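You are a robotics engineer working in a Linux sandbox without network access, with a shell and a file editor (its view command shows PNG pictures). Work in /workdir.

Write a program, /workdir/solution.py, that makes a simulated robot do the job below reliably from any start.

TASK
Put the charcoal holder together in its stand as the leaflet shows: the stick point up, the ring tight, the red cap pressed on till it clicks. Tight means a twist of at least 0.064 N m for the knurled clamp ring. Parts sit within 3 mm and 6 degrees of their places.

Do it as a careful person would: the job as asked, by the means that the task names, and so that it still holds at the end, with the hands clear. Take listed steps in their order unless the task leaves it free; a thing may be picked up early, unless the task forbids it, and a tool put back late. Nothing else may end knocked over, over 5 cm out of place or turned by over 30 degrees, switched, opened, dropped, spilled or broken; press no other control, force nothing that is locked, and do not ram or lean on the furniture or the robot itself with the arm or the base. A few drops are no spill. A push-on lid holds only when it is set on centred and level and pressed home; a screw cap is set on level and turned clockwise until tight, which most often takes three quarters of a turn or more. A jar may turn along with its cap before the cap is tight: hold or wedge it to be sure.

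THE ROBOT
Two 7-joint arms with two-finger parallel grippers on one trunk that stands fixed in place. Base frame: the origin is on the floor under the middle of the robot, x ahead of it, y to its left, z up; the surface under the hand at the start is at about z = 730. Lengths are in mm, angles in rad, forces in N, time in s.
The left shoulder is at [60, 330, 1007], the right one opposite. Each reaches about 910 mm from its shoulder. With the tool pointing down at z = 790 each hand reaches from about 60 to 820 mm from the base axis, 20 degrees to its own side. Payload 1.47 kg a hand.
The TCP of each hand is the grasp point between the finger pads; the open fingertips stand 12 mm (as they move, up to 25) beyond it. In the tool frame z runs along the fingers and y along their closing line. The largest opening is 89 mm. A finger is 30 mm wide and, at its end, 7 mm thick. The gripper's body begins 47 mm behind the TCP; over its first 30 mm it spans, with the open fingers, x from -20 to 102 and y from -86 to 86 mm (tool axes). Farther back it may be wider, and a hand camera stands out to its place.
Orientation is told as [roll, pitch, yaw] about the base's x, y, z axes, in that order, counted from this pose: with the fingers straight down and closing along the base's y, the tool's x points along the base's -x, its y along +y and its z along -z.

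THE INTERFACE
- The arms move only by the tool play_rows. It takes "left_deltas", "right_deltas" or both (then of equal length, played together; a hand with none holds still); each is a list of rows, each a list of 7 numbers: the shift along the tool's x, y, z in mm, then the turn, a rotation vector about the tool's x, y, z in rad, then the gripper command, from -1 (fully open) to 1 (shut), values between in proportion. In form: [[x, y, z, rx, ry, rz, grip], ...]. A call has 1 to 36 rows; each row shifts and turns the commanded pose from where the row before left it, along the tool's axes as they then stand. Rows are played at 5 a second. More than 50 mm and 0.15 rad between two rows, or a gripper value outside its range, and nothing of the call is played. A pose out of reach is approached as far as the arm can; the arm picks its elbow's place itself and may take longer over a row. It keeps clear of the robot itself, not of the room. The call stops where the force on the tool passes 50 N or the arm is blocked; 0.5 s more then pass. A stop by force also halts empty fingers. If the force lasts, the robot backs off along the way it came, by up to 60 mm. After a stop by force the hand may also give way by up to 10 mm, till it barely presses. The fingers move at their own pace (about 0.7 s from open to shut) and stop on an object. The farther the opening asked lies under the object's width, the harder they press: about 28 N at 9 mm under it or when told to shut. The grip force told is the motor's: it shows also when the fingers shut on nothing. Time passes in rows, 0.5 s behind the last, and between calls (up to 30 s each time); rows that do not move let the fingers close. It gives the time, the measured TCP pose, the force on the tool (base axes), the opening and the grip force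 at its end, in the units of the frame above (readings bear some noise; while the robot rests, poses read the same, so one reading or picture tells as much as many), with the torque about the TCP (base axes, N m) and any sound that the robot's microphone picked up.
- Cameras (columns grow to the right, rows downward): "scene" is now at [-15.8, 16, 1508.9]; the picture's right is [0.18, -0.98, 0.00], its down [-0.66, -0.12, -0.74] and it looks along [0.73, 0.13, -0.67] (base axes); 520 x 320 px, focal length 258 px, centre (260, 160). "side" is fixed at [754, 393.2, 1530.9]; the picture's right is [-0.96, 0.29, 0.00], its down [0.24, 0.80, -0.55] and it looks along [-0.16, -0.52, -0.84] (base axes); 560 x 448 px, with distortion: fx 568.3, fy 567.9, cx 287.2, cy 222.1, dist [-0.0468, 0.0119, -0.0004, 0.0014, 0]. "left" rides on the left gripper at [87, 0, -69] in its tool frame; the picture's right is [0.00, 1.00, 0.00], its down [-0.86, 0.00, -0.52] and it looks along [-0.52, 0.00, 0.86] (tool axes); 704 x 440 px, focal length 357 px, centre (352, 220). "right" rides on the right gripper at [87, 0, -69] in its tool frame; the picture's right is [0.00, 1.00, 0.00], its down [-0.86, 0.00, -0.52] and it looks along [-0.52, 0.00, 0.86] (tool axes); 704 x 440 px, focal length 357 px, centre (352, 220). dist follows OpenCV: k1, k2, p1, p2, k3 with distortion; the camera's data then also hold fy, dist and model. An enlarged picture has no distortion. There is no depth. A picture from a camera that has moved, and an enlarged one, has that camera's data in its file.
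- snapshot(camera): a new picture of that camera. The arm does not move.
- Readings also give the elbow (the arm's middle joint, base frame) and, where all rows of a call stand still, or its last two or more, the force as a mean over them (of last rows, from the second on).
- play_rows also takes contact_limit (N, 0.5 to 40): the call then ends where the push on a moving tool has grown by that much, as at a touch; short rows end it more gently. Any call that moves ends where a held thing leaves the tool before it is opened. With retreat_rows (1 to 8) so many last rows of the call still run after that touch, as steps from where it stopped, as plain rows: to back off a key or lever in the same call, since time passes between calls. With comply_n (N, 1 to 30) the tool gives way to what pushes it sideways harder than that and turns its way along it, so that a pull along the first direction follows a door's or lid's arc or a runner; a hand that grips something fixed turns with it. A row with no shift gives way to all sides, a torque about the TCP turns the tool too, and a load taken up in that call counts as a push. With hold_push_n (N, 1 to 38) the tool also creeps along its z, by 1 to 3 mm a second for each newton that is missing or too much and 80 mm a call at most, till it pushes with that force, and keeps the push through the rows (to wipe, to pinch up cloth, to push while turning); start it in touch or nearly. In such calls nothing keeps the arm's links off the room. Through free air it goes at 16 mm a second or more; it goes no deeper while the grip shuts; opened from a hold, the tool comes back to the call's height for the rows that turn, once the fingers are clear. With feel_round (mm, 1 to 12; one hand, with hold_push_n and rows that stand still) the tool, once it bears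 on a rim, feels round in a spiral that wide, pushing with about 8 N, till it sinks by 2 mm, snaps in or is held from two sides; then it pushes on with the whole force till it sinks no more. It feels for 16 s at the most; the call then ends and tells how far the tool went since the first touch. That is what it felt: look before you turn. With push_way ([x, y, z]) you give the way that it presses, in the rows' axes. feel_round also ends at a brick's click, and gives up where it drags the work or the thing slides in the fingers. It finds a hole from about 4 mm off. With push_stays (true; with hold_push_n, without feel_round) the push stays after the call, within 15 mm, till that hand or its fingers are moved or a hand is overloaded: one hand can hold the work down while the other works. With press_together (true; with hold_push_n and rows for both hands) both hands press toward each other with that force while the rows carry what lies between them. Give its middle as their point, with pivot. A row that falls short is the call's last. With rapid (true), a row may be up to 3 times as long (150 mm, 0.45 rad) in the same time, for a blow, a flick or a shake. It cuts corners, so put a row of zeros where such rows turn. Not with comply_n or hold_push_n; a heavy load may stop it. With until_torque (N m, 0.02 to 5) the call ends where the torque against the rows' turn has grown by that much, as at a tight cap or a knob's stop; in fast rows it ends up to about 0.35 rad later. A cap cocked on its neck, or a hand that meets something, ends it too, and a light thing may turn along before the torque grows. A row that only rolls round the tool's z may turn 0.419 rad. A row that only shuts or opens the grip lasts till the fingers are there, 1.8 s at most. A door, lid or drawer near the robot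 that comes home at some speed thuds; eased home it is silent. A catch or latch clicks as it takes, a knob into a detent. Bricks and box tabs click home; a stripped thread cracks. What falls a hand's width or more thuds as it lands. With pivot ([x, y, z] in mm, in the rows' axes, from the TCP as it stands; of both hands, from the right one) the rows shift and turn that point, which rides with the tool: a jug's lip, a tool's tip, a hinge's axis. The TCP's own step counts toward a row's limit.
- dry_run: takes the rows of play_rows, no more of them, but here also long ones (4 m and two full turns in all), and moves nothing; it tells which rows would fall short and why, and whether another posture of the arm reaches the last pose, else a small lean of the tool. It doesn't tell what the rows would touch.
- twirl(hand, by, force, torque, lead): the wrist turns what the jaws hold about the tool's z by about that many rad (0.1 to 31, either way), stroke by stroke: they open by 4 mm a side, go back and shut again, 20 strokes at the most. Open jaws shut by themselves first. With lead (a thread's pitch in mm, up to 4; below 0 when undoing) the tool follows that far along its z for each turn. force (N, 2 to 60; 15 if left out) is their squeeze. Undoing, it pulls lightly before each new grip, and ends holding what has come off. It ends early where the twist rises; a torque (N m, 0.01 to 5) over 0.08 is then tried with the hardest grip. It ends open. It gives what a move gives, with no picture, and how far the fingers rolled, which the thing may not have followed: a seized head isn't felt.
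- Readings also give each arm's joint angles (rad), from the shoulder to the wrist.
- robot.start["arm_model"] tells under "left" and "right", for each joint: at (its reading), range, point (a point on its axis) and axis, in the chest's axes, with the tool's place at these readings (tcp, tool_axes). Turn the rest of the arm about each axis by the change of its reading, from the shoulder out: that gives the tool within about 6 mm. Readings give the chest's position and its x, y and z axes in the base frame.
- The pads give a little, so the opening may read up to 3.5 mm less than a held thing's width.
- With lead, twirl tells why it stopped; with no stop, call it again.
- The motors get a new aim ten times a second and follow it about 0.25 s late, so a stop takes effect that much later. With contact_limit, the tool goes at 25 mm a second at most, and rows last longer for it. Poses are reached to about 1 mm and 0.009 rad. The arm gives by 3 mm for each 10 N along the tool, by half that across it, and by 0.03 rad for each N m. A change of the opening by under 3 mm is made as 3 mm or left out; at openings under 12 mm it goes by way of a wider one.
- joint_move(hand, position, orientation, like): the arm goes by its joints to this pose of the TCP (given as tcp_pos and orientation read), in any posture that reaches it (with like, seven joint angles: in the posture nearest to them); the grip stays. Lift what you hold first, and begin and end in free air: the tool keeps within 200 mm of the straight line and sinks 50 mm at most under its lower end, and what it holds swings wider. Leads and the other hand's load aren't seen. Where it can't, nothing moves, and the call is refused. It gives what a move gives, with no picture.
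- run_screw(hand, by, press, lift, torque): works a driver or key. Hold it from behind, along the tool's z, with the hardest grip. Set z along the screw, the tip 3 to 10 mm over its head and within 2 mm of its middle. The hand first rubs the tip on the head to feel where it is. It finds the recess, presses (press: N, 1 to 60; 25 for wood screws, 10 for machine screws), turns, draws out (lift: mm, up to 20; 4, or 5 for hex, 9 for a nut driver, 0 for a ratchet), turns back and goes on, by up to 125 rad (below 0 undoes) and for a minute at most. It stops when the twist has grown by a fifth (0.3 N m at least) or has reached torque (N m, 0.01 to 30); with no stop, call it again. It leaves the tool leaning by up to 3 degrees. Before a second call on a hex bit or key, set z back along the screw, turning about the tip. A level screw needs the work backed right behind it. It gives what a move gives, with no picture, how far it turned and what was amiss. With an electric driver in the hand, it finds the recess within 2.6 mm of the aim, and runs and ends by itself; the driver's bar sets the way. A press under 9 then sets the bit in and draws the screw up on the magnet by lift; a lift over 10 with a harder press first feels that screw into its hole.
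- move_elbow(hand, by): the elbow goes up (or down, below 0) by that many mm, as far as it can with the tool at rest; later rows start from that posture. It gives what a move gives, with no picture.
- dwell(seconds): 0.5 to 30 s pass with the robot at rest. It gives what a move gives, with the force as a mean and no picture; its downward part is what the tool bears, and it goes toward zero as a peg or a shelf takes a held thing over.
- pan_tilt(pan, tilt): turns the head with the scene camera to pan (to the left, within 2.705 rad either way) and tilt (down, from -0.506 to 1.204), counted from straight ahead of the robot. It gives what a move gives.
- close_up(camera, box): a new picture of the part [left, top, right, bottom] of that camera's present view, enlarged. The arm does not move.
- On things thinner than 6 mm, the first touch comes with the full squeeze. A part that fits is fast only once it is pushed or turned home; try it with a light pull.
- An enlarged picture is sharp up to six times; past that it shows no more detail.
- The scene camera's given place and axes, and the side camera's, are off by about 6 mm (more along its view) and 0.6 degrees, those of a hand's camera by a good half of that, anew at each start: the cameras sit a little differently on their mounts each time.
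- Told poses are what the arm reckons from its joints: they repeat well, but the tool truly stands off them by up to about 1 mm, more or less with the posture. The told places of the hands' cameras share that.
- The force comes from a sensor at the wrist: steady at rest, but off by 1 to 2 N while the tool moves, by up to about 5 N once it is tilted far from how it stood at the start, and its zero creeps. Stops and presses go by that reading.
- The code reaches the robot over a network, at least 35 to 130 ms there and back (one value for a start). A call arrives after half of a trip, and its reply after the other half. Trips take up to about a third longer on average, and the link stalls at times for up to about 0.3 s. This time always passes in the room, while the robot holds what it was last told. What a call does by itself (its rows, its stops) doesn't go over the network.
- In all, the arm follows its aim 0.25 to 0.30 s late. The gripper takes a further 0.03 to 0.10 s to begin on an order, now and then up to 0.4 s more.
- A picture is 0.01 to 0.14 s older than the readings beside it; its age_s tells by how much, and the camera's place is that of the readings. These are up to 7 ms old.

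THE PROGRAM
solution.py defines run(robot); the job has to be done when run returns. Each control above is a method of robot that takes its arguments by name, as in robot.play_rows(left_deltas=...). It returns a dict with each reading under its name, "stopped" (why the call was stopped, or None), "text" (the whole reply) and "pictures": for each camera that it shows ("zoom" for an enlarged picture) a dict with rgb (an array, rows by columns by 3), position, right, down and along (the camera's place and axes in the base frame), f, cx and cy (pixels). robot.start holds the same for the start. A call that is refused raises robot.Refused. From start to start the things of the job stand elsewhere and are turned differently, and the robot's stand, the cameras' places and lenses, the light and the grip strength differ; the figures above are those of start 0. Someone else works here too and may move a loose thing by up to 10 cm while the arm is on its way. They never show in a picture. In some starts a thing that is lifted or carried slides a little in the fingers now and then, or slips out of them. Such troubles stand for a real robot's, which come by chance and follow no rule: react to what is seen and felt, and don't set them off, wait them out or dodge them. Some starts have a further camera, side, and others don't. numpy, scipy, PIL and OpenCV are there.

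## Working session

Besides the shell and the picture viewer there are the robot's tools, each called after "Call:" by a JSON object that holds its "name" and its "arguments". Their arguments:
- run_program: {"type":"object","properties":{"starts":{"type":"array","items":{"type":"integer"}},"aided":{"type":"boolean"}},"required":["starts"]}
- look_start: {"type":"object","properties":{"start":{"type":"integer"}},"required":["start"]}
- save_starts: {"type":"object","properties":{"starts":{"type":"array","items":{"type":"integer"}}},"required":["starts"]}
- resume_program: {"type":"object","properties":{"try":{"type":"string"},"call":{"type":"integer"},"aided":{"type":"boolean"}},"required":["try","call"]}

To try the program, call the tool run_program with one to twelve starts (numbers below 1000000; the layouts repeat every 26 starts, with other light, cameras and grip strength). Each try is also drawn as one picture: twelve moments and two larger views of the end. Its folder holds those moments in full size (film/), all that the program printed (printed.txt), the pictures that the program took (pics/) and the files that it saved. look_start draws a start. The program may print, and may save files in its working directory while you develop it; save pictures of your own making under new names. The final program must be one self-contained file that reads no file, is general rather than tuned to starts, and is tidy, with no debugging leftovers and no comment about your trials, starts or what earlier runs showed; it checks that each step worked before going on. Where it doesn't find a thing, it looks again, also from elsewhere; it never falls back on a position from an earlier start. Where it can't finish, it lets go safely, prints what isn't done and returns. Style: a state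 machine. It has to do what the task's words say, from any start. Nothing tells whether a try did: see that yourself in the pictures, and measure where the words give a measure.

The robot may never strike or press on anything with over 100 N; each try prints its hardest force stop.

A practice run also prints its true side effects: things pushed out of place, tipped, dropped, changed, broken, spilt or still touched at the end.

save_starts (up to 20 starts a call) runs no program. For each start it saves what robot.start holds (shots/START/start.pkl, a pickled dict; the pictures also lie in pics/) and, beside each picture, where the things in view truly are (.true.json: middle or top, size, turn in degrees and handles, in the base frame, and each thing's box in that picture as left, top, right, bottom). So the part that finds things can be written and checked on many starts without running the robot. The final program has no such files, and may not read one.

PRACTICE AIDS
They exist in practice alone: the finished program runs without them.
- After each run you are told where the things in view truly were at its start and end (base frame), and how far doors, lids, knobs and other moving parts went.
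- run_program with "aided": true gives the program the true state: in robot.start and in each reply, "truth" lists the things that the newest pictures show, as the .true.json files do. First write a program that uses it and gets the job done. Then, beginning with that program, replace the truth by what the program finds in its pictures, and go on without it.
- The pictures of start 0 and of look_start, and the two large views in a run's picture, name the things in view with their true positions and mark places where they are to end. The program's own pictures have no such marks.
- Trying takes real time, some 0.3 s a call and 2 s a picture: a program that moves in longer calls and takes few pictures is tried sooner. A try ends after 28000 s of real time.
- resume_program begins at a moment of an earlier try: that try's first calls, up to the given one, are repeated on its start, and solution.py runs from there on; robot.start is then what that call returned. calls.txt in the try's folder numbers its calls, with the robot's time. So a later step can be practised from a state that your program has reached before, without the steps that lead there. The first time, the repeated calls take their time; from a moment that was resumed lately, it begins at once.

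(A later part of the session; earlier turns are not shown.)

```bash
cd /workdir && cat src/c_scene.py src/d_arms.py
```

```text
# ----------------------------------------------------------------------------------- the scene

HEX_TURNS = [a * UP for a in np.arange(6) * SIXTH / 6]
NO_TURN = HEX_TURNS[:1]


def blobs(mask, least):
    """The pixels of the mask's largest patches, if they have at least so many."""
    clean = cv2.morphologyEx(mask.astype(np.uint8), cv2.MORPH_OPEN, np.ones((5, 5)))
    _, labels, stats, _ = cv2.connectedComponentsWithStats(clean)
    order = 1 + np.argsort(-stats[1:, cv2.CC_STAT_AREA])
    return [np.argwhere(labels == k)[:, ::-1] for k in order[:4]
            if stats[k, cv2.CC_STAT_AREA] >= least]


def find_board(view):
    found = [(None, 0.35)]
    for pixels in blobs(view.colour("board"), 6000):
        flat = view.ground(pixels, TABLE + BOARD_TOP)[:, :2].astype(np.float32)
        (x, y), _, degrees = cv2.minAreaRect(flat)
        guess = Body(SHAPES["board"], Pose((x, y, TABLE), turn(math.radians(degrees) * UP)))
        turns = [(k * math.pi / 2 + off) * UP for k in range(4) for off in (-0.04, 0, 0.04)]
        found.append(locate([view], guess, (20, 20, 0), (5, 5, 1, 0, 0, 0.05), step=1.5,
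                            turns=turns))
    return max(found, key=lambda result: result[1])[0]


def find_stand(view):
    """The stand; unlike its pictures on the leaflet, it has the table round it."""
    found = [(None, 0.25)]
    for pixels in blobs(view.colour("stand"), 1500):
        x, y, _ = view.ground(pixels, TABLE + 15).mean(0)
        stand, quality = locate([view], Body(SHAPES["stand"], Pose((x, y, TABLE))), (18, 18, 0),
                                (3, 3, 0, 0, 0, 0.3), step=1, turns=HEX_TURNS)
        around = view.project(stand.pose.world(circle(56, 0, 5)[:, :3]))
        if view.sample(view.colour("table"), around[None]).mean() > 0.3:
            found.append((stand, quality))
    return max(found, key=lambda result: result[1])[0]


def free_depth(view):
    """How far ahead the table is seen to be free of the leaflet."""
    cells = np.stack(np.meshgrid(np.arange(400, 1100, 4), np.arange(-250, 251, 10), TABLE), -1)
    table = view.sample(view.colour("table"), view.project(cells[:, :, 0]))
    free = cv2.erode(table, np.ones((1, 3))) > 0.9
    depths = (free * cells[:, :, 0, 0]).max(1)
    return np.percentile(depths[depths > 0], 25) if depths.any() else None


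def near(body, other):
    return np.linalg.norm(body.middle - other.middle) < 25


def by_place(bodies):
    """The bodies in groups, each of those that are near its first."""
    if not bodies:
        return []
    return [[body for body in bodies if near(body, bodies[0])],
            *by_place([body for body in bodies if not near(body, bodies[0])])]


class Rest(enum.Enum):
    """How a loose part may rest, from the likeliest way on."""

    IN_PLACE = enum.auto()
    FALLEN = enum.auto()
    LEANING = enum.auto()

    def ways(self, name):
        """The part's axes, its floor's height, and its middle's height over that floor."""
        shape, sunk = SHAPES[name], PARTS[name].sunk
        leans = np.linspace(0, 2.1, round(shape.height / 3.5))[1:]
        tilts = {Rest.IN_PLACE: [0], Rest.FALLEN: [0, shape.lying_tilt], Rest.LEANING: leans}[self]
        for tilt in tilts:
            depth = sunk if tilt < 0.6 and self is not Rest.FALLEN else 0
            height = -((shape.skin - shape.middle) @ turn(tilt * Y)[2]).min()
            yaws = np.linspace(0, math.tau, 1 + int(shape.height * math.sin(tilt)), endpoint=False)
            spins = HEX_TURNS[::3 if tilt else 1] if shape.hexagonal else NO_TURN
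            for yaw, spin in itertools.product(yaws, spins):
                axes = turn(yaw * UP) @ turn(tilt * Y) @ turn(spin)
                yield axes, TABLE + BOARD_TOP, height - depth
                if self is not Rest.IN_PLACE:
                    yield axes, TABLE, height


class Scene:
    """What is known of the things on the table."""

    def __init__(self):
        self.bodies = {}
        self.built = []
        self.pegs = {}
        self.free_to = None

    def others(self, name):
        return [body for other, body in self.bodies.items() if other != name]

    def holder(self):
        """The stand and the parts that are in it."""
        return [self.bodies[name] for name in ("stand", *self.built)]

    def move_holder(self, motion):
        for name in ("stand", *self.built):
            self.bodies[name] = self.bodies[name].moved(motion)

    def note_peg(self, name):
        """Keeps in mind where on the board the part stood at first: a peg is under it."""
        if name in PEGS and name not in self.pegs:
            place = self.bodies["board"].pose.inverse() @ self.bodies[name].pose
            self.pegs[name] = Body(PEGS[name], place)

    def top(self, name=None):
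        """The height of the tallest thing, that one left out."""
        return max(body.top for body in self.others(name))

    def floor(self, points):
        """The height of the table or the board under the points."""
        local = self.bodies["board"].pose.local(points)
        return TABLE + BOARD_TOP * (abs(local[..., :2]) < SHAPES["board"].boxes[0, 1, :2]).all(-1)

    def seated(self, name):
        """The part as it would sit in the holder."""
        base = self.bodies[PARTS[name].base]
        x, y, _ = base.pose.world(base.shape.height * UP)
        pose = Pose((x, y, TABLE + PARTS[name].seat), self.bodies["stand"].pose.R)
        return Body(SHAPES[name], pose)

    def obstacles(self, name):
        """Points on everything but that part, with the leaflet as a wall that leans back."""
        wall = lattice((0, 400, 140), 10) + (self.free_to, 0, TABLE + 140)
        wall[:, 0] += 0.25 * (wall[:, 2] - TABLE)
        pegs = [peg.moved(self.bodies["board"].pose) for peg in self.pegs.values()]
        return np.vstack([wall, *(body.skin for body in self.others(name) + pegs)])

    def hunt(self, view, name, rest):
        """Likely poses of the loose part in a view from high up, the best first."""
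        shape = SHAPES[name]
        colour = view.colour(name)
        for other in self.bodies.keys() - {name, "board"}:
            colour[view.patch(self.bodies[other])] = 0
        colour[view.patch(Body(RAIL, self.bodies["board"].pose))] = 0
        colour = cv2.blur(colour, (5, 5))
        pixels = np.argwhere(colour > 0.3)[:, ::-1]
        pixels = pixels[pixels.sum(1) % 2 == 0]
        spots = view.ground(pixels, TABLE + BOARD_TOP)
        pixels = pixels[view.shows(spots) & (spots[:, 0] < self.free_to + 40)]
        tiles = (pixels // 40) @ (1, 100)
        marks = [(-0.25, colour), (0.25, colour)]
        if name == "barrel" and rest is not Rest.IN_PLACE:
            brass_thread = cv2.blur(view.colour("collet"), (5, 5))
            marks.append((0.44, brass_thread))
        found = []
        for axes, floor, height in rest.ways(name):
            middles = view.ground(pixels, floor + height)
            length = shape.height * axes[:, 2]
            supports = middles - np.clip(5 * axes[2, 2], -0.5, 0.5) * length
            likely = (self.floor(supports) == floor) & (middles[:, 0] < self.free_to)
            for along, mask in marks:
                spine = view.project(middles + along * length)
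                u, v = np.clip(spine.round(), 0, view.size - 1).astype(int).T
                likely &= mask[v, u] > 0.2
            for tile in np.unique(tiles[likely]):
                spots = middles[likely & (tiles == tile)]
                first = spots[len(spots) // 2]
                body = Body(shape, Pose(first - axes @ shape.middle, axes))
                outline = view.outline(body, [self.bodies["board"]], gap=2.5)
                scores = outline.scores(spots - first, 0.9)
                found.append((scores.max(), body.shifted(spots[scores.argmax()] - first)))
        picked = []
        for _, body in sorted(found, key=lambda result: -result[0]):
            alike = sum(near(other, body) for other in picked)
            if len(picked) < 36 and alike < 9 and view.shows(body.skin[::5]).mean() > 0.7:
                picked.append(body)
        fits = [self.refit([view], name, body, 2, rest) for body in picked]
        ranked = [(quality * math.sqrt(view.share(body, name)), body) for body, quality in fits]
        return [body for rank, body in sorted(ranked, key=lambda result: -result[0]) if rank > 0.25]

    def refit(self, views, name, guess, window, rest=None):
        """The loose part near its supposed pose, and how well it fits."""
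        doubt = (3, 3, 1, 0.005, 0.005, 0.1)
        if rest is Rest.LEANING:
            doubt = (3, 3, 3, 0.07, 0.07, 0.1)
            if len(views) > 1:
                guess, _ = locate(views, guess, (3, 3, 16), doubt, self.others(name),
                                  frame(unit(guess.middle - views[0].camera.p), X), step=1)
        return locate(views, guess, (window, window, 0), doubt, self.others(name))


# ------------------------------------------------------------------------------------ the arms

TOOL_AT_ZERO = np.diag([-1.0, 1.0, -1.0])


def attitude(azimuth, tilt):
    """Tool axes with the fingers down, tilted toward `azimuth`, and the camera on that side."""
    return turn(azimuth * UP) @ turn(-tilt * Y) @ np.diag([1.0, -1.0, -1.0])


def is_level(tool):
    """Whether the tool is so flat that the forearm has to come at it from the side."""
    return tool.axis[2] > -0.55


class Link:
    """The robot, with its newest readings and all that it has heard."""

    def __init__(self, robot):
        self.robot, self.readings, self.sounds = robot, dict(robot.start), []

    def call(self, control, **arguments):
        reply = getattr(self.robot, control)(**arguments)
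        self.readings.update(reply)
        if reply.get("heard"):
            self.sounds.append(str(reply["heard"]))
        return reply


class Chain:
    """The joints of one arm."""

    def __init__(self, start, side):
        model = start["arm_model"][side]
        chest = Pose(start["chest position"], np.array(start["chest axes"]).T)
        self.at, self.limits = np.array(model["at"]), np.array(model["range"]) + (0.15, -0.15)
        self.points = chest.world(np.array(model["point"]))
        self.axes = unit(np.array(model["axis"])) @ chest.R.T
        self.tool = chest @ Pose(model["tcp"], np.array(model["tool_axes"]).T)
        self.shoulder, self.sign = self.points[0], (1 if side == "right" else -1)

    def forward(self, angles):
        """The tool's pose, how it moves (mm, 200 times rad) with each joint, and the wrist."""
        motion, points, axes = Pose(), [], []
        for point, axis, Q in zip(self.points, self.axes,
                                  turn(self.axes * (angles - self.at)[:, None])):
            points.append(motion.world(point))
            axes.append(motion.R @ axis)
            motion = motion @ Pose(point - Q @ point, Q)
        tool = motion @ self.tool
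        slopes = np.vstack([np.cross(axes, tool.p - points).T, 200 * np.transpose(axes)])
        return tool, slopes, points[5]

    def aside(self, tool):
        """How far the tool points to the left of the line from the shoulder."""
        return math.remainder(heading(tool.axis) - heading(tool.p - self.shoulder), math.tau)

    def solve(self, pose):
        """Joint angles for the pose with elbow and wrist up and the arm untwisted, or None."""
        twist = math.copysign(1.9, self.sign * self.aside(pose)) if is_level(pose) else 0
        angles = easy = np.array([self.sign * heading(pose.p - self.shoulder), 0.5, 0, 1.7,
                                  twist, 0.6, -twist])
        twists = np.array([0, 0, 1, 0, 1, 0, 0])
        ease = 1 - 0.4 * twists
        for k in range(60):
            tool, slopes, wrist = self.forward(angles)
            miss = np.append(pose.p - tool.p,
                             200 * Rotation.from_matrix(pose.R @ tool.R.T).as_rotvec())
            if k > 15 and np.linalg.norm(miss) < 0.1:
                return angles if wrist[2] > tool.p[2] + 30 else None
            untwist = 0.3 * (easy - angles) * twists * (k < 15)
            eased = slopes * ease
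            step = untwist + ease * (eased.T @ np.linalg.solve(eased @ eased.T + 25 * np.eye(6),
                                                               miss - slopes @ untwist))
            angles = np.clip(angles + step * 0.3 / max(0.3, abs(step).max()), *self.limits.T)
        return None


class Arm:
    """One arm with its gripper and its camera."""

    def __init__(self, link, side):
        self.link, self.side = link, side
        self.chain = Chain(link.robot.start, side)
        outward = -self.chain.sign
        self.home = Pose((600, 440 * outward, 1000), attitude(0.2 * outward, 0.45))
        self.mount, self.aim, self.grip = CAMERA_MOUNT, self.pose, -1.0

    def reading(self, name):
        return np.array(self.link.readings[f"{self.side}_{name}"], float)

    @property
    def pose(self):
        turned = Rotation.from_euler("xyz", self.reading("orientation")).as_matrix()
        return Pose(self.reading("tcp_pos"), turned @ TOOL_AT_ZERO)

    @property
    def opening(self):
        return float(self.reading("width"))

    def azimuth(self, point):
        return heading(point - self.chain.shoulder)

    def play(self, rows, **limits):
        """Plays rows of shifts and turns; tells whether they ran to their end."""
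        for k in range(0, len(rows), 36):
            some = [[*map(float, row), self.grip] for row in rows[k:k + 36]]
            if self.link.call("play_rows", **{f"{self.side}_deltas": some}, **limits)["stopped"]:
                self.aim = self.pose
                return False
            for row in some:
                self.aim = self.aim @ Pose(row[:3], turn(row[3:6]))
        return True

    def move(self, goal, step=30.0, **limits):
        """Goes straight to the pose, by `step` a row; tells whether nothing stopped it."""
        if np.linalg.norm(self.pose.p - self.aim.p) > 2:
            self.aim = self.pose
        way = self.aim.inverse() @ goal
        swing = Rotation.from_matrix(way.R).as_rotvec()
        n = math.ceil(max(np.linalg.norm(way.p) / step, np.linalg.norm(swing) / 0.12, 1))
        rows = [np.append(way.p @ turn(swing * k / n), swing) / n for k in range(n)]
        return self.play(rows, **limits)

    def shift(self, shift, step=30.0, **limits):
        return self.move(self.aim.shifted(shift), step, **limits)

    def push(self, shift, rows=1):
        """Shifts the commanded pose so many times, however far the tool lags behind it."""
        return self.play([np.append(shift @ self.aim.R, (0, 0, 0))] * rows)

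    def rise(self, z):
        """Goes straight up till the TCP is at least so high."""
        return self.pose.p[2] > z - 2 or self.shift((z - self.aim.p[2]) * UP)

    def settle(self, goal, point, **limits):
        """Goes to the pose and corrects till that point of the tool is where it should be."""
        free = self.move(goal, 10, **limits)
        for _ in range(4):
            miss = goal.world(point) - self.pose.world(point)
            if not free or np.linalg.norm(miss * (1, 1, 0.4)) < 0.3:
                break
            free = self.shift(0.7 * miss)
        return free

    def swing(self, goal):
        """Goes by the joints to a pose in free air; tells whether it got there."""
        angles = self.chain.solve(goal)
        if angles is None:
            return False
        orientation = Rotation.from_matrix(goal.R @ TOOL_AT_ZERO).as_euler("xyz")
        try:
            reply = self.link.call("joint_move", hand=self.side, position=goal.p.tolist(),
                                   orientation=orientation.tolist(), like=angles.tolist())
        except self.link.robot.Refused:
            return False
        self.aim = self.pose if reply["stopped"] else goal
        return not reply["stopped"]

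    def travel(self, goal):
        """Does the same, if need be by way of an easy posture or along a straight line."""
        if self.chain.solve(goal) is None:
            return False
        halfway = np.append((self.pose.p + goal.p)[:2] / 2, max(self.pose.p[2], goal.p[2]))
        easy = Pose(halfway, attitude(self.azimuth(halfway), 0.3))
        return (self.swing(goal) or (self.swing(easy) and self.swing(goal))
                or (not is_level(goal) and self.move(goal, contact_limit=8)
                    and np.linalg.norm(self.pose.p - goal.p) < 5))

    def open(self, opening):
        """Sets the opening; 0 shuts the fingers on what is between them."""
        self.grip = max(-1.0, 1 - 2 * opening / FULL_OPENING)
        self.play([np.zeros(6)])

    def rest(self, seconds=0.5):
        """Lets the arm come to rest; gives the force on the tool."""
        self.link.call("dwell", seconds=seconds)
        return self.reading("ft_force")

    def view(self, picture):
        return View(picture, self.pose @ self.mount, Body(fingers(self.opening, 0.7), self.pose))

    def snapshot(self):
        self.rest()
        return self.link.call("snapshot", camera=self.side)["pictures"][self.side]

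    def look(self):
        return self.view(self.snapshot())

    def zoom(self, points, margin):
        """An enlarged view that takes in the points and `margin` mm round them."""
        wide = self.view(self.link.robot.start["pictures"][self.side])
        pixels = wide.project(points)
        pad = margin * wide.scale(points).mean()
        low, high = pixels.min(0) - pad, pixels.max(0) + pad
        half = wide.size / 2 * np.clip(((high - low) / wide.size).max(), 1 / 6, 1)
        middle = np.clip((low + high) / 2, half, wide.size - half)
        box = np.concatenate([middle - half, middle + half]).round().astype(int).tolist()
        return self.view(self.link.call("close_up", camera=self.side, box=box)["pictures"]["zoom"])


# ------------------------------------------------------------------------------------ planning

# on_part: the tool's pose in the part's axes.
Grasp = namedtuple("Grasp", "arm opening on_part")
REGRASP_COST = 6
SWING_ROOM = 140


def cheapest(option):
    return option[0]


def pinched(tool, body):
    """The body's pose in the tool's axes once the fingers have shut on it."""
    local = tool.inverse() @ body.pose
    axis = unit(local.axis * (1, 0, 1))
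    middle = tool.local(body.middle) * (1, 0, 1)
    return Pose(middle - body.shape.height / 2 * axis, frame(axis, local.R @ X))


def lowest_finger(tool, opening):
    """The height of the fingertips' lowest corner."""
    side = opening / 2 + 7
    corners = itertools.product((-15, 15), (-side, side), [fingertip(opening)])
    return tool.world(np.array(list(corners)))[:, 2].min()


def gap_cost(tool, opening, points, for_fingers):
    """How narrow the hand's way down to this pose is; the fingers mind only `for_fingers`."""
    corners = np.array([corner for box in PALM.boxes for corner in itertools.product(*box.T)])
    gap = tool.world(corners)[:, 2].min() - TABLE
    for up in (0, 15, 40):
        local = tool.shifted(up * UP).local(points)
        near = for_fingers & (np.linalg.norm(local, axis=1) < 100)
        gap = min(gap, fingers(opening).distance(local[near]).min(initial=99),
                  PALM.distance(local[local[:, 2] < -35]).min(initial=99))
        if gap < 1:
            return math.inf
    return 0.3 * max(0, 7 - gap)


def reach_cost(arm, tool):
    """How far the arm has to stretch to come down to this pose; infinite if it can't."""
    postures = [arm.chain.solve(tool.shifted(up * UP)) for up in (0, 950 - tool.p[2])]
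    if any(angles is None for angles in postures):
        return math.inf
    return 3 * max(0, 1.05 - min(angles[3] for angles in postures))


def upright_grips(scene, name, arm):
    """Poses of the tool on a standing part, each with a cost."""
    body, part = scene.bodies[name], PARTS[name]
    grip, straight = part.grip, arm.azimuth(body.middle)
    if np.linalg.norm((body.middle - scene.bodies["stand"].middle)[:2]) < 10:
        grip = max(grip, TABLE + part.mouth + 3 - body.pose.p[2])
    offs = np.array([0, -0.35, 0.35, -0.7, 0.7])
    if body.shape.hexagonal:
        offs = (heading(body.pose.R @ Y) - straight) % SIXTH - np.array([0, SIXTH])
    corner = np.array([-15, 0, fingertip(2 * body.shape.radius)])
    for tilt, off in itertools.product((0.55, 0.7, 0.85), offs):
        axes = frame(body.pose.axis, turn((straight + off) * UP) @ X) @ attitude(0, tilt)
        yield Pose(body.pose.world(grip * UP) - axes @ corner, axes), abs(off) + 3 * (tilt - 0.55)


def lying_grips(scene, name):
    """The same for a lying part: from above, with the fingertips just clear of its floor."""
    body = scene.bodies[name]
    shape, axis = body.shape, body.pose.axis
    floor, tip = max(body.bottom, scene.floor(body.middle)), fingertip(2 * shape.radius)
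    heights = np.arange(shape.height)
    thick = body.pose.world(np.outer(heights[shape.radius_at(heights) > 0.9 * shape.radius], UP))
    for along, way, lean, roll in itertools.product(
            np.arange(-8, shape.height + 8, 5), (1, -1), (-0.4, -0.2, 0, 0.2, 0.4),
            (0, -0.15, 0.15, -0.3, 0.3)):
        across = frame(way * axis, turn(roll * axis) @ -UP)
        axes, down = across @ attitude(0, math.pi / 2 + lean), across[:, 0]
        tool = Pose(body.pose.world(along * UP) - tip * axes[:, 2], axes)
        room = (floor + 1 - lowest_finger(tool, 2 * shape.radius + 8)) / down[2]
        tool = tool.shifted(min(room, shape.radius) * down)
        x, _, z = tool.local(thick).T
        gripped = np.count_nonzero((abs(x) < 15) & (z < tip - 1.5))
        if gripped > 5:
            yield tool, 2 * abs(lean + 0.2) + 3 * abs(roll) + 0.12 * max(0, 18 - gripped)


def early_release(name, tool, opening):
    """How far over its seat the part has to be let go, for the fingers to stay out of it."""
    return TABLE + PARTS[name].mouth + 3 - lowest_finger(tool, opening)


def way_in(scene, name, arm, place, hold, points):
    """Two poses of the tool before `place`, or None: one high enough to swing the arm to, and
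    one under it from which the camera sees both the held part and the holder."""
    ahead, foot = unit(place.axis * (1, 1, 0)), (place @ hold).p
    low, high, offsets = TABLE + PARTS[name].entry + 20, scene.top(name) + 20, [-50 * ahead]
    if is_level(place):
        high += SWING_ROOM
        offsets = [side * np.cross(UP, ahead) - 75 * ahead for side in (90, -90)]
    for offset in sorted(offsets, key=lambda offset: offset @ (foot - arm.chain.shoulder)):
        poses = [place.shifted(offset + (z - foot[2]) * UP) for z in (high, low)]
        tall = points[:, 2] > low - 8
        if (np.linalg.norm((points[tall] - foot - offset)[:, :2], axis=1).min() > 25
                and gap_cost(poses[1], 40, points, tall) < math.inf
                and all(arm.chain.solve(pose) is not None for pose in poses)):
            return poses
    return None


def best_placing(scene, name, arm, hold):
    """The cost of the best way to set the held part into the holder, and that way."""
    part, seat, best = PARTS[name], scene.seated(name).pose, (math.inf, None)
    lift = max(0, early_release(name, seat @ hold.inverse(), 20))
    if lift > part.slide or hold.axis[0] < 0:
        return best
    points = scene.obstacles(name)
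    off_holder = np.linalg.norm((points - seat.p)[:, :2], axis=1) > 47
    tools = [seat.turned(spin * UP, seat.p).shifted(lift * UP) @ hold.inverse()
             for spin in np.arange(0, 6, 1 if SHAPES[name].hexagonal else 1 / 3) * SIXTH]
    offs = [abs(abs(arm.chain.aside(tool)) - (1.2 if is_level(tool) else 0)) for tool in tools]
    for off, tool in sorted(zip(offs, tools), key=cheapest):
        if off >= min(1.2, best[0]):
            break
        cost = off + gap_cost(tool, 2 * SHAPES[name].radius + 20, points, off_holder)
        if cost < best[0]:
            cost += reach_cost(arm, tool)
        way = cost < best[0] and way_in(scene, name, arm, tool, hold, points)
        if way:
            best = cost, way
    return best[0] + 0.05 * lift, best[1]


def plan_grasp(scene, name, arms, failed):
    """The best way to take the loose part, if any. The first arm is preferred, so is a grip in
    which the part can go straight in, and poses of the tool near `failed` ones are shunned."""
    body, points = scene.bodies[name], scene.obstacles(name)
    beside = points[:, 2] > max(body.bottom, scene.floor(body.middle)) + 2
    if body.upright:
        beside &= np.linalg.norm((points - body.middle)[:, :2], axis=1) > 14
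    options = []
    for arm in arms:
        grips = upright_grips(scene, name, arm) if body.upright else lying_grips(scene, name)
        for tool, cost in grips:
            tries = sum(np.linalg.norm(tool.p - other.p) + 40 * np.linalg.norm(tool.R - other.R) < 9
                        for other in failed)
            options.append((cost + 0.3 * arms.index(arm) + 2 * tries, arm, tool))
    openings = [(extra, 2 * body.shape.radius + play)
                for extra, play in ((0, 20), (0.5, 12), (1.2, 7), (2, 4))]
    best = (math.inf, None)
    for cost, arm, tool in sorted(options, key=cheapest):
        if cost >= best[0]:
            break
        narrow, opening = min((extra + gap_cost(tool, opening, points, beside), opening)
                              for extra, opening in openings)
        cost += narrow
        if cost < best[0]:
            cost += reach_cost(arm, tool)
        if cost < best[0]:
            cost += min(REGRASP_COST, best_placing(scene, name, arm, pinched(tool, body))[0])
        best = min(best, (cost, Grasp(arm, opening, body.pose.inverse() @ tool)), key=cheapest)
    return best[1]
```

```bash
cd /workdir && cat src/z_dev.py x_drop.py x_tilt.py vw.py; ls runs/030_start32 runs/030_start32/film; cat runs/030_start32/printed.txt
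```

```text
# ======================= development harness (not part of the final program)
import sys, pickle, time, traceback, contextlib
np.set_printoptions(precision=1, suppress=True, linewidth=200)
DEV = dict(drop=None)
class Rec:
    def __init__(s, robot):
        s._r=robot; s.start=robot.start; s.Refused=robot.Refused; s.truth={}; s.log=open('log.txt','w'); s.n=0; s.last=dict(robot.start); s.note(robot.start); s.hook=None
    def note(s,r):
        for t in r.get('truth',[]) or []: s.truth[t['name'].split()[-1]]=t
    def __getattr__(s,name):
        f=getattr(s._r,name)
        def call(**k):
            if s.hook: k=s.hook(name,k) or k
            try: r=f(**k)
            except s.Refused as e: print('REFUSED',name,{a:np.round(b,1) for a,b in k.items() if a in('position','like')},str(e)[:300],file=s.log,flush=True); raise
            s.n+=1; s.note(r); s.last.update(r)
            h=k.get('hand') or k.get('camera') or ('left' if 'left_deltas' in k else 'right' if 'right_deltas' in k else None)
            o=f"{s.n} {name} "+' '.join(f"{a}={len(b) if 'deltas' in a else b}" for a,b in k.items() if a not in('like','position','orientation'))
            if h and h+'_tcp_pos' in r: o+=f" -> {r[h+'_tcp_pos']} F{r[h+'_ft_force']} T{r[h+'_wrist_torque']} w{r[h+'_width']}/{r[h+'_grip_force']} q{np.array(r[h+'_joint angles'])} t{r['time_s']}"
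            if r.get('stopped') or r.get('heard'): o+=f" STOP {r.get('stopped')} HEARD {r.get('heard')}"
            if 'out of reach' in r.get('text',''): o+=' OUT-OF-REACH'
            print(o,file=s.log,flush=True); return r
        return call
class Tee:
    def __init__(s,*f): s.f=f
    def write(s,t):
        for f in s.f: f.write(t)
    def flush(s): pass
def run(robot):
    rec=Rec(robot); fits=[]; g=globals(); loc=g['locate']; t0=time.time()
    def logged(views,guess,window,doubt,hiding=(),*a,**k):
        b,q=loc(views,guess,window,doubt,hiding,*a,**k)
        if views and views[0].f>400:
            n=[m for m in SHAPES if SHAPES[m] is b.shape][0]; t=rec.truth.get(n)
            print(f"   FIT {n} q={q:.2f} moved={b.pose.p-guess.pose.p} mid={b.middle} tilt={math.degrees(math.acos(min(1,b.pose.axis[2]))):.1f}",
                  f"err={b.middle-t['centre']} true_tilt={t['tilt']}" if t else '',file=rec.log)
            for v in (views if job.now!='survey' or q>0.5 else []):
                im=v.rgb.copy()
                for x,y in v.project(v.outline(b,hiding,1.5).points): cv2.circle(im,(int(x*16),int(y*16)),16,(0,255,255),-1,cv2.LINE_AA,4)
                cv2.putText(im,f"{rec.n} {job.now} {n} {q:.2f}",(4,24),0,0.8,(255,255,0),2); fits.append(cv2.resize(im,None,fx=.5,fy=.5,interpolation=cv2.INTER_AREA))
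        return b,q
    g['locate']=logged
    metas=[]; av=Arm.view
    def view(arm,picture):
        v=av(arm,picture)
        if picture is not robot.start['pictures'][arm.side]:
            metas.append(dict(n=rec.n,state=job.now,part=job.part,side=arm.side,f=v.f,centre=v.centre,cam=(v.camera.p,v.camera.R),tool=(arm.pose.p,arm.pose.R),opening=arm.opening,truth={k:dict(t) for k,t in rec.truth.items()},
                 built=list(job.scene.built),free_to=job.scene.free_to,hold=job.hold and (job.hold.p,job.hold.R),bodies={k:(b.pose.p,b.pose.R) for k,b in job.scene.bodies.items()},png=cv2.imencode('.png',picture['rgb'])[1]))
        return v
    Arm.view=view
    job=Job(rec); job.now=''
    for st in State:
        n=st.name.lower()
        if hasattr(job,n):
            def wrap(f=getattr(job,n),n=n):
                job.now=n; print('==',n,job.part,job.arm.side,round(time.time()-t0),file=rec.log); r=f()
                if n=='approach' and job.plan: p=job.plan; print('   PLAN',p.arm.side,p.opening,'tilt',round(math.acos(-p.on_part.axis[2]),2),'along',round(p.on_part.world(22*UP)[2]),file=rec.log)
                return r
            setattr(job,n,wrap)
    if 'setup' in g: g['setup'](job,rec)
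    try:
        with contextlib.redirect_stdout(Tee(sys.stdout,rec.log)): job.run()
    except Exception: traceback.print_exc(file=sys.stdout)
    finally:
        pickle.dump(metas,open('views.pkl','wb')); Arm.view=av; g['locate']=loc; print('real',round(time.time()-t0),'calls',rec.n,'sim',rec.last['time_s'])
        for k in range(0,len(fits),30):
            F=fits[k:k+30]; M=np.zeros((220*((len(F)+4)//5),352*5,3),np.uint8)
            for i,im in enumerate(F): M[i//5*220:i//5*220+im.shape[0],i%5*352:i%5*352+im.shape[1]]=im[:220,:352]
            cv2.imwrite(f'fits{k//30}.jpg',M[...,::-1])

def setup(job,rec):
    import random
    rnd=random.Random(int(abs(rec.start['right_tcp_pos'][1]*1000+rec.start['left_tcp_pos'][0]*10))+SEED)
    dropped=set(); carry=job.carry
    def dropping():
        name,arm=job.part,job.arm
        if name not in dropped and name in DROPS and job.holds():
            dropped.add(name)
            arm.rise(arm.pose.p[2]+job.scene.top(name)+20-Body(SHAPES[name],arm.pose@job.hold).bottom)
            if rnd.random()<0.5: d=np.array([rnd.gauss(-8,22),rnd.gauss(0,22),0])
            else:
                d=((job.scene.bodies['stand'].middle-arm.pose.p)*(1,1,0)-50*X)*rnd.uniform(0.3,0.7)
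            arm.shift(d); g=arm.grip; arm.open(arm.opening+10); arm.open(0)
            print('INJECTED drop',name,d,file=rec.log)
        return carry()
    job.carry=dropping
SEED=0; DROPS=('barrel','collet','stick','ring','cap')

def setup(job,rec):
    global TILTS
    TILTS=(0.35,0.5)
import core as C, pickle, glob, cv2, math, numpy as np
np.set_printoptions(precision=2,suppress=True,linewidth=190)
def load(run):
    M=pickle.load(open(f'{run}/views.pkl','rb'))
    return M
def view(m):
    rgb=cv2.imdecode(m['png'],1); tool=C.Pose(*m['tool'])
    return C.View(dict(rgb=rgb,f=m['f'],cx=m['centre'][0]+.5,cy=m['centre'][1]+.5),C.Pose(*m['cam']),C.Body(C.fingers(m['opening'],0.7),tool))
def scene(m):
    S=C.Scene(); S.bodies={k:C.Body(C.SHAPES[k],C.Pose(*v)) for k,v in m['bodies'].items() if k in C.SHAPES}; S.built=list(m['built']); S.free_to=m['free_to']; return S
def draw(v,bodies,hiding=(),text=''):
    im=v.rgb.copy()
    for b in bodies:
        for x,y in v.project(v.outline(b,hiding,1.5).points): cv2.circle(im,(int(x*16),int(y*16)),14,(0,255,255),-1,cv2.LINE_AA,4)
    cv2.putText(im,text,(4,24),0,0.8,(255,255,0),2); return im
def sheet(ims,name,cols=3,s=1.0):
    ims=[cv2.resize(i,(int(704*s),int(440*s)),interpolation=cv2.INTER_AREA) for i in ims]
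    while len(ims)%cols: ims.append(ims[0]*0)
    cv2.imwrite(name,np.vstack([np.hstack(ims[i:i+cols]) for i in range(0,len(ims),cols)])[...,::-1])
runs/030_start32:
calls.txt
film
film.png
fits0.jpg
fits1.jpg
fits2.jpg
fits3.jpg
fits4.jpg
fits5.jpg
fits6.jpg
fits7.jpg
fits8.jpg
log.txt
pics
printed.txt
solution.py
views.pkl

runs/030_start32/film:
00_0s.png
01_23s.png
02_51s.png
03_71s.png
04_98s.png
05_125s.png
06_164s.png
07_208s.png
08_258s.png
09_323s.png
10_435s.png
11_524s.png
barrel: it has left the fingers
collet: it has left the fingers
stick: it has left the fingers
stick: it has left the fingers
stick: no hand can get at it as it seems to lie
stick: no hand can get at it as it seems to lie
stick: the fingers met something
stick: it is not where it was
stick: not in sight
stick: not in sight
stick: no hand can get at it as it seems to lie
stick: not in sight
stick: not in sight
Not done: stick into the collet; ring on and tight; cap on and clicked (the stick, the stand or the board is nowhere to be seen).
real 543 calls 336 sim 523.5
```

```bash
cd /workdir && grep -n -v "^   FIT" runs/030_start32/log.txt | awk '/INJECTED drop stick/{f=1} f' | cut -c1-220 | head -150
```

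```text
262:INJECTED drop stick [-1.  13.4  0. ]
263:== carry stick left 233
264:159 play_rows left_deltas=1 -> [628.6, -111.0, 941.4] F[-0.6, 0.8, 0.5] T[-0.08, -0.04, -0.02] w20.0/0.0 q[ 0.6  0.5  0.   1.6 -0.   0.5 -0. ] t235.8
265:160 dwell seconds=4
266:stick: it has left the fingers
267:== survey stick left 236
268:161 joint_move hand=left -> [580.0, 0.3, 1010.0] F[-0.6, 0.2, 0.9] T[-0.03, -0.04, -0.04] w20.0/0.0 q[ 0.8  0.2 -0.2  1.9 -0.5  0.7  0.9] t242.3
269:162 play_rows left_deltas=1 -> [580.0, 0.1, 1009.9] F[-0.6, 0.4, 0.9] T[-0.06, -0.04, -0.05] w88.8/0.1 q[ 0.8  0.2 -0.2  1.9 -0.5  0.7  0.9] t243.5
270:163 dwell seconds=0.5
271:164 snapshot camera=left
272:165 close_up camera=left box=[350, 160, 468, 233]
275:166 close_up camera=left box=[360, 200, 499, 286]
283:167 close_up camera=left box=[405, 116, 534, 197]
292:168 close_up camera=left box=[468, 119, 586, 192]
300:169 play_rows left_deltas=3 -> [580.2, -89.6, 1010.6] F[-0.5, 0.7, 0.5] T[-0.1, -0.06, -0.07] w88.8/0.0 q[ 0.9  0.4 -0.1  1.6 -0.5  0.8  1. ] t249.3
301:170 dwell seconds=0.5
302:171 close_up camera=left box=[258, 191, 425, 295]
309:== approach stick left 248
310:172 joint_move hand=left -> [579.9, -62.9, 922.3] F[-0.5, 0.0, 0.5] T[0.01, -0.05, 0.01] w88.8/0.1 q[ 0.6  0.7  0.   1.2 -0.   1.3 -0.1] t255.8
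311:173 play_rows left_deltas=1 -> [580.1, -62.9, 922.3] F[-0.1, 0.1, -0.1] T[-0.01, -0.02, 0.02] w19.6/0.2 q[ 0.6  0.7  0.   1.2 -0.   1.3 -0.1] t257.0
312:174 dwell seconds=0.5
313:175 close_up camera=left box=[215, 27, 484, 195]
315:176 play_rows left_deltas=13 contact_limit=6 -> [580.8, -63.0, 792.6] F[0.1, 0.1, 0.1] T[-0.01, 0.02, 0.01] w19.6/0.0 q[ 0.6  0.8  0.   1.4 -0.   1.  -0.1] t264.2
316:177 dwell seconds=0.5
317:178 close_up camera=left box=[137, 61, 570, 331]
319:179 play_rows left_deltas=1 contact_limit=6 -> [580.9, -63.1, 791.7] F[0.0, 0.3, -0.1] T[-0.04, -0.01, 0.01] w19.6/0.1 q[ 0.6  0.8  0.   1.4 -0.   1.  -0.1] t266.3
320:   PLAN left 20.0 tilt 1.57 along 67
321:== grasp stick left 261
322:180 play_rows left_deltas=4 contact_limit=4 -> [581.0, -63.2, 778.8] F[-0.1, 0.1, 0.1] T[-0.02, -0.01, 0.01] w19.6/0.0 q[ 0.6  0.8  0.   1.4 -0.   0.9 -0.1] t267.7
323:181 play_rows left_deltas=9 contact_limit=2 -> [581.1, -63.0, 772.7] F[-0.2, 0.3, 0.5] T[-0.02, 0.0, 0.01] w19.6/0.0 q[ 0.6  0.9  0.   1.4 -0.   0.9 -0.1] t270.1
324:182 play_rows left_deltas=1 -> [581.1, -63.0, 772.7] F[0.0, 0.1, 0.1] T[-0.01, 0.0, 0.01] w8.0/26.3 q[ 0.6  0.8  0.   1.4 -0.   0.9 -0.1] t271.3
325:183 play_rows left_deltas=5 -> [581.2, -63.0, 792.1] F[0.2, 0.0, -0.3] T[0.0, 0.02, 0.01] w8.0/25.9 q[ 0.6  0.8  0.   1.4 -0.   1.  -0.1] t273.0
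326:== carry stick left 268
327:== set_down stick left 268
328:184 play_rows left_deltas=6 -> [581.1, -63.0, 962.0] F[0.1, -0.1, -0.1] T[0.02, 0.0, 0.02] w8.0/25.7 q[ 0.6  0.7  0.   1.1 -0.   1.4 -0.1] t274.9
329:185 joint_move hand=left -> [410.0, -24.8, 962.6] F[0.3, 0.1, 0.0] T[-0.02, 0.04, 0.01] w8.0/26.0 q[ 0.9  0.1 -0.1  1.9  0.   1.1  2.4] t278.5
330:186 play_rows left_deltas=9 -> [409.4, -25.3, 782.8] F[0.2, 0.0, 0.0] T[0.0, 0.02, 0.01] w0.0/20.6 q[ 0.8  0.4 -0.   2.1  0.   0.6  2.4] t281.3 STOP stopped in row 9 (left hand): the held thing left the tool; the com
331:187 play_rows left_deltas=1 -> [409.4, -25.3, 782.8] F[0.1, 0.1, 0.1] T[0.0, 0.02, 0.01] w20.0/0.0 q[ 0.8  0.4 -0.   2.1  0.   0.6  2.4] t282.3
332:188 play_rows left_deltas=5 -> [408.9, -24.8, 921.8] F[0.4, -0.1, 0.0] T[0.02, 0.05, 0.0] w20.0/0.0 q[ 0.8  0.1 -0.   2.   0.   1.   2.4] t283.9
333:189 dwell seconds=4
334:stick: it has left the fingers
335:== survey stick left 280
336:190 joint_move hand=left -> [580.4, 0.3, 1010.2] F[-0.4, 0.4, 0.6] T[-0.07, -0.02, -0.05] w20.0/0.1 q[ 0.7  0.2 -0.1  1.9 -0.5  0.7  0.9] t290.9
337:191 play_rows left_deltas=1 -> [580.3, 0.4, 1010.0] F[-0.5, 0.5, 0.7] T[-0.08, -0.02, -0.05] w88.8/0.1 q[ 0.7  0.2 -0.1  1.9 -0.5  0.7  1. ] t292.3
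338:192 dwell seconds=0.5
339:193 snapshot camera=left
340:194 close_up camera=left box=[298, 367, 415, 440]
349:195 close_up camera=left box=[376, 112, 520, 202]
356:196 close_up camera=left box=[449, 115, 580, 197]
365:197 play_rows left_deltas=3 -> [579.7, -89.8, 1010.0] F[-0.4, 0.3, 0.4] T[-0.05, -0.05, -0.04] w88.8/0.1 q[ 0.8  0.4 -0.1  1.6 -0.5  0.8  1. ] t298.1
366:198 dwell seconds=0.5
367:199 close_up camera=left box=[279, 127, 399, 202]
372:== approach stick left 292
373:stick: no hand can get at it as it seems to lie
374:   PLAN left 20.0 tilt 1.57 along 67
375:== survey stick left 293
376:200 joint_move hand=left -> [659.6, 138.8, 1010.4] F[-0.6, 0.4, 0.5] T[-0.05, -0.05, -0.04] w88.8/0.1 q[ 0.5  0.2 -0.1  1.9 -0.3  0.6  0.6] t302.8
377:201 play_rows left_deltas=1 -> [659.7, 139.8, 1010.2] F[-0.5, 0.4, 0.7] T[-0.06, -0.04, -0.04] w88.8/0.0 q[ 0.5  0.2 -0.1  1.9 -0.3  0.6  0.6] t304.4
378:202 dwell seconds=0.5
379:203 snapshot camera=left
380:204 close_up camera=left box=[438, 216, 600, 318]
385:205 close_up camera=left box=[501, 196, 619, 269]
390:206 close_up camera=left box=[558, 199, 676, 272]
392:207 close_up camera=left box=[438, 216, 599, 316]
400:208 close_up camera=left box=[436, 216, 602, 320]
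409:209 close_up camera=left box=[504, 195, 633, 276]
416:210 play_rows left_deltas=3 -> [660.4, 50.0, 1009.6] F[-0.5, 0.7, 0.7] T[-0.11, -0.02, -0.07] w88.8/0.1 q[ 0.6  0.3 -0.1  1.7 -0.4  0.7  0.7] t318.2
417:211 dwell seconds=0.5
418:212 close_up camera=left box=[411, 206, 532, 282]
430:== approach stick left 319
431:stick: no hand can get at it as it seems to lie
432:   PLAN left 20.0 tilt 1.57 along 67
433:== survey stick left 319
434:213 joint_move hand=left -> [600.9, 439.0, 999.8] F[-0.5, 0.3, 0.4] T[-0.04, -0.07, -0.03] w88.8/0.0 q[-0.1 -0.  -0.1  2.1 -0.   0.6  0. ] t322.7
435:214 joint_move hand=right -> [660.5, -141.7, 1010.3] F[0.2, -0.2, 0.1] T[0.04, 0.07, 0.06] w88.8/0.0 q[ 0.4  0.2 -0.1  1.9 -0.3  0.6  0.6] t324.9
436:215 play_rows right_deltas=1 -> [659.4, -139.7, 1010.2] F[0.0, -0.1, 0.1] T[0.03, 0.05, 0.06] w88.8/0.0 q[ 0.4  0.2 -0.1  1.9 -0.3  0.6  0.6] t326.5
437:216 dwell seconds=0.5
438:217 snapshot camera=right
439:218 close_up camera=right box=[342, 249, 459, 323]
441:219 close_up camera=right box=[267, 196, 384, 269]
443:220 close_up camera=right box=[238, 199, 355, 272]
452:221 close_up camera=right box=[233, 201, 350, 275]
455:222 close_up camera=right box=[264, 201, 381, 275]
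457:223 play_rows right_deltas=3 -> [660.8, -50.4, 1009.7] F[0.1, -0.2, 0.1] T[0.04, 0.05, 0.06] w88.8/0.1 q[ 0.5  0.3 -0.1  1.7 -0.4  0.7  0.7] t337.6
458:224 dwell seconds=0.5
459:225 close_up camera=right box=[325, 209, 442, 283]
470:== approach stick right 342
471:226 joint_move hand=right -> [670.4, -31.7, 922.8] F[0.1, 0.0, 0.6] T[0.01, 0.06, 0.03] w88.8/0.0 q[ 0.5  0.5 -0.1  1.5 -0.   0.8  2.1] t344.1
472:227 play_rows right_deltas=1 -> [670.4, -31.8, 922.9] F[0.3, -0.1, 0.2] T[0.02, 0.06, 0.03] w27.6/0.1 q[ 0.5  0.5 -0.1  1.5 -0.   0.8  2.1] t345.6
473:228 dwell seconds=0.5
474:229 close_up camera=right box=[265, 0, 569, 190]
476:230 play_rows right_deltas=12 contact_limit=6 -> [669.3, -31.6, 804.4] F[0.3, 0.2, 0.2] T[-0.02, 0.07, 0.03] w27.6/0.1 q[ 0.5  0.7 -0.1  1.6 -0.   0.5  2.1] t352.1
477:231 dwell seconds=0.5
478:232 close_up camera=right box=[139, 0, 599, 288]
480:233 play_rows right_deltas=1 contact_limit=6 -> [669.2, -33.8, 804.6] F[-0.1, 0.0, 0.1] T[0.02, 0.03, 0.04] w27.6/0.0 q[ 0.5  0.7 -0.1  1.6 -0.   0.5  2.1] t354.2
481:   PLAN right 28.0 tilt 1.77 along -4
482:== grasp stick right 353
483:234 play_rows right_deltas=5 contact_limit=4 -> [669.5, -33.5, 785.6] F[0.2, 0.4, 0.1] T[-0.03, 0.06, 0.02] w27.6/0.1 q[ 0.5  0.7 -0.1  1.6 -0.   0.5  2.1] t355.9
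484:235 play_rows right_deltas=9 contact_limit=2 -> [669.5, -33.9, 779.7] F[0.1, 0.0, 0.1] T[0.01, 0.04, 0.03] w27.6/0.0 q[ 0.5  0.8 -0.1  1.6 -0.   0.5  2.1] t358.3
485:236 play_rows right_deltas=1 -> [669.7, -34.0, 780.1] F[1.0, -0.3, 0.8] T[-0.03, 0.13, 0.32] w8.8/26.0 q[ 0.5  0.8 -0.1  1.6 -0.   0.5  2.1] t359.3
486:237 play_rows right_deltas=5 -> [669.5, -34.0, 798.9] F[-0.3, -1.4, -0.9] T[-0.01, 0.17, 0.13] w7.6/26.1 q[ 0.5  0.7 -0.1  1.6 -0.   0.5  2.1] t360.9
487:== carry stick right 359
488:== set_down stick right 359
489:238 play_rows right_deltas=6 -> [669.3, -33.3, 962.5] F[0.1, -0.2, -3.0] T[0.15, -0.02, 0.04] w7.2/25.8 q[ 0.5  0.5 -0.1  1.5 -0.   0.9  2.1] t362.8
490:239 joint_move hand=right -> [401.2, 49.5, 963.3] F[0.4, 0.1, -1.1] T[0.12, -0.02, 0.05] w7.2/25.7 q[ 1.   0.1 -0.   1.9 -0.4  1.1  2.7] t364.3
491:240 play_rows right_deltas=10 -> [401.5, 50.0, 785.7] F[-0.1, -2.1, 7.3] T[-0.06, 0.08, 0.11] w7.6/25.8 q[ 1.1  0.4 -0.1  2.1 -0.5  0.7  2.9] t366.9
492:241 play_rows right_deltas=26 contact_limit=2 -> [401.8, 50.1, 785.8] F[1.4, 0.1, 1.2] T[0.09, 0.13, 0.12] w7.6/26.4 q[ 1.1  0.4 -0.1  2.1 -0.5  0.7  2.9] t368.0 STOP stopped in row 2 (right hand): the force on the t
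493:242 play_rows right_deltas=1 -> [401.4, 49.9, 785.4] F[0.0, -0.1, 0.4] T[0.03, 0.06, 0.01] w25.2/0.1 q[ 1.1  0.4 -0.1  2.1 -0.5  0.7  2.9] t369.0
494:243 play_rows right_deltas=4 -> [401.4, 50.0, 800.4] F[0.3, 0.0, 0.3] T[0.01, 0.1, 0.0] w25.2/0.1 q[ 1.1  0.4 -0.1  2.1 -0.5  0.7  2.9] t370.4
495:== survey stick right 371
496:244 play_rows right_deltas=5 -> [400.9, 50.0, 922.8] F[0.0, 0.0, 0.3] T[0.02, 0.04, 0.01] w25.2/0.0 q[ 1.1  0.2 -0.1  2.  -0.4  1.   2.7] t372.2
497:245 joint_move hand=right -> [580.7, 0.1, 1009.6] F[0.2, 0.1, 0.1] T[0.01, 0.07, 0.04] w25.2/0.0 q[ 0.7  0.2 -0.1  1.9 -0.5  0.7  1. ] t375.0
498:246 play_rows right_deltas=1 -> [580.6, 0.1, 1009.6] F[0.1, 0.0, -0.1] T[0.02, 0.05, 0.05] w88.8/0.0 q[ 0.7  0.2 -0.1  1.9 -0.5  0.7  1. ] t376.2
499:247 dwell seconds=0.5
500:248 snapshot camera=right
501:249 close_up camera=right box=[384, 367, 501, 440]
508:250 close_up camera=right box=[421, 367, 538, 440]
511:251 close_up camera=right box=[297, 367, 414, 440]
520:252 close_up camera=right box=[374, 367, 492, 440]
523:253 close_up camera=right box=[393, 367, 510, 440]
536:254 close_up camera=right box=[421, 367, 538, 440]
540:255 play_rows right_deltas=3 -> [579.5, -89.5, 1010.3] F[-0.1, 0.3, -0.4] T[-0.02, 0.0, 0.02] w88.8/0.2 q[ 0.6  0.  -0.1  2.1 -0.5  0.6  0.8] t394.0
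541:256 dwell seconds=0.5
542:257 close_up camera=right box=[323, 364, 445, 440]
550:== approach stick right 404
551:258 joint_move hand=right -> [411.5, -150.5, 922.8] F[0.0, 0.2, 0.3] T[-0.02, 0.02, 0.0] w88.8/0.1 q[ 0.5 -0.2 -0.   2.4 -0.   1.   2. ] t398.6
552:259 play_rows right_deltas=1 -> [411.8, -150.5, 922.9] F[0.1, 0.1, 0.1] T[-0.01, 0.03, -0.01] w28.0/0.1 q[ 0.5 -0.2 -0.   2.4 -0.   1.   2. ] t400.1
553:260 dwell seconds=0.5
554:261 close_up camera=right box=[248, 111, 455, 240]
556:262 play_rows right_deltas=15 contact_limit=6 -> [414.6, -142.7, 774.9] F[1.1, -0.6, 2.6] T[0.0, 0.03, -0.01] w27.6/0.2 q[0.5 0.2 0.  2.5 0.  0.5 2. ] t408.0
557:263 dwell seconds=0.5
558:264 close_up camera=right box=[205, 221, 495, 402]
560:265 play_rows right_deltas=1 contact_limit=6 -> [414.5, -139.9, 775.1] F[-0.2, -1.5, 2.2] T[0.02, 0.02, 0.02] w28.0/0.4 q[0.5 0.2 0.  2.5 0.  0.5 2. ] t410.1
561:   PLAN right 28.0 tilt 1.57 along 72
562:== grasp stick right 416
563:266 play_rows right_deltas=4 contact_limit=4 -> [414.9, -139.6, 774.2] F[-0.5, -0.4, 2.0] T[0.03, 0.06, 0.0] w28.0/0.7 q[0.5 0.2 0.  2.5 0.  0.5 2. ] t411.3 STOP stopped in row 3 (right hand): the force on the tool c
564:stick: the fingers met something
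565:== survey stick right 418
566:267 play_rows right_deltas=5 -> [413.6, -139.1, 921.9] F[-0.2, -0.6, -0.2] T[0.09, -0.02, -0.01] w28.0/0.0 q[ 0.5 -0.2  0.   2.4  0.   1.   2. ] t412.9
567:268 joint_move hand=right -> [580.0, 0.4, 1010.1] F[-0.1, 0.2, 0.1] T[0.0, 0.04, 0.04] w28.0/0.2 q[ 0.7  0.2 -0.1  1.9 -0.5  0.7  1. ] t414.9
568:269 play_rows right_deltas=1 -> [579.9, 0.3, 1010.0] F[0.1, -0.1, 0.1] T[0.03, 0.05, 0.05] w88.4/0.0 q[ 0.7  0.2 -0.1  1.9 -0.5  0.7  1. ] t416.4
569:270 dwell seconds=0.5
570:271 snapshot camera=right
571:272 close_up camera=right box=[386, 367, 504, 440]
577:273 close_up camera=right box=[299, 364, 421, 440]
587:274 close_up camera=right box=[420, 367, 537, 440]
591:275 close_up camera=right box=[394, 354, 531, 440]
604:276 close_up camera=right box=[425, 367, 542, 440]
606:277 close_up camera=right box=[366, 367, 483, 440]
610:278 play_rows right_deltas=3 -> [579.8, -89.8, 1010.4] F[-0.1, -0.3, -0.2] T[0.06, 0.01, 0.06] w88.4/0.0 q[ 0.6  0.  -0.2  2.1 -0.4  0.6  0.8] t433.5
```

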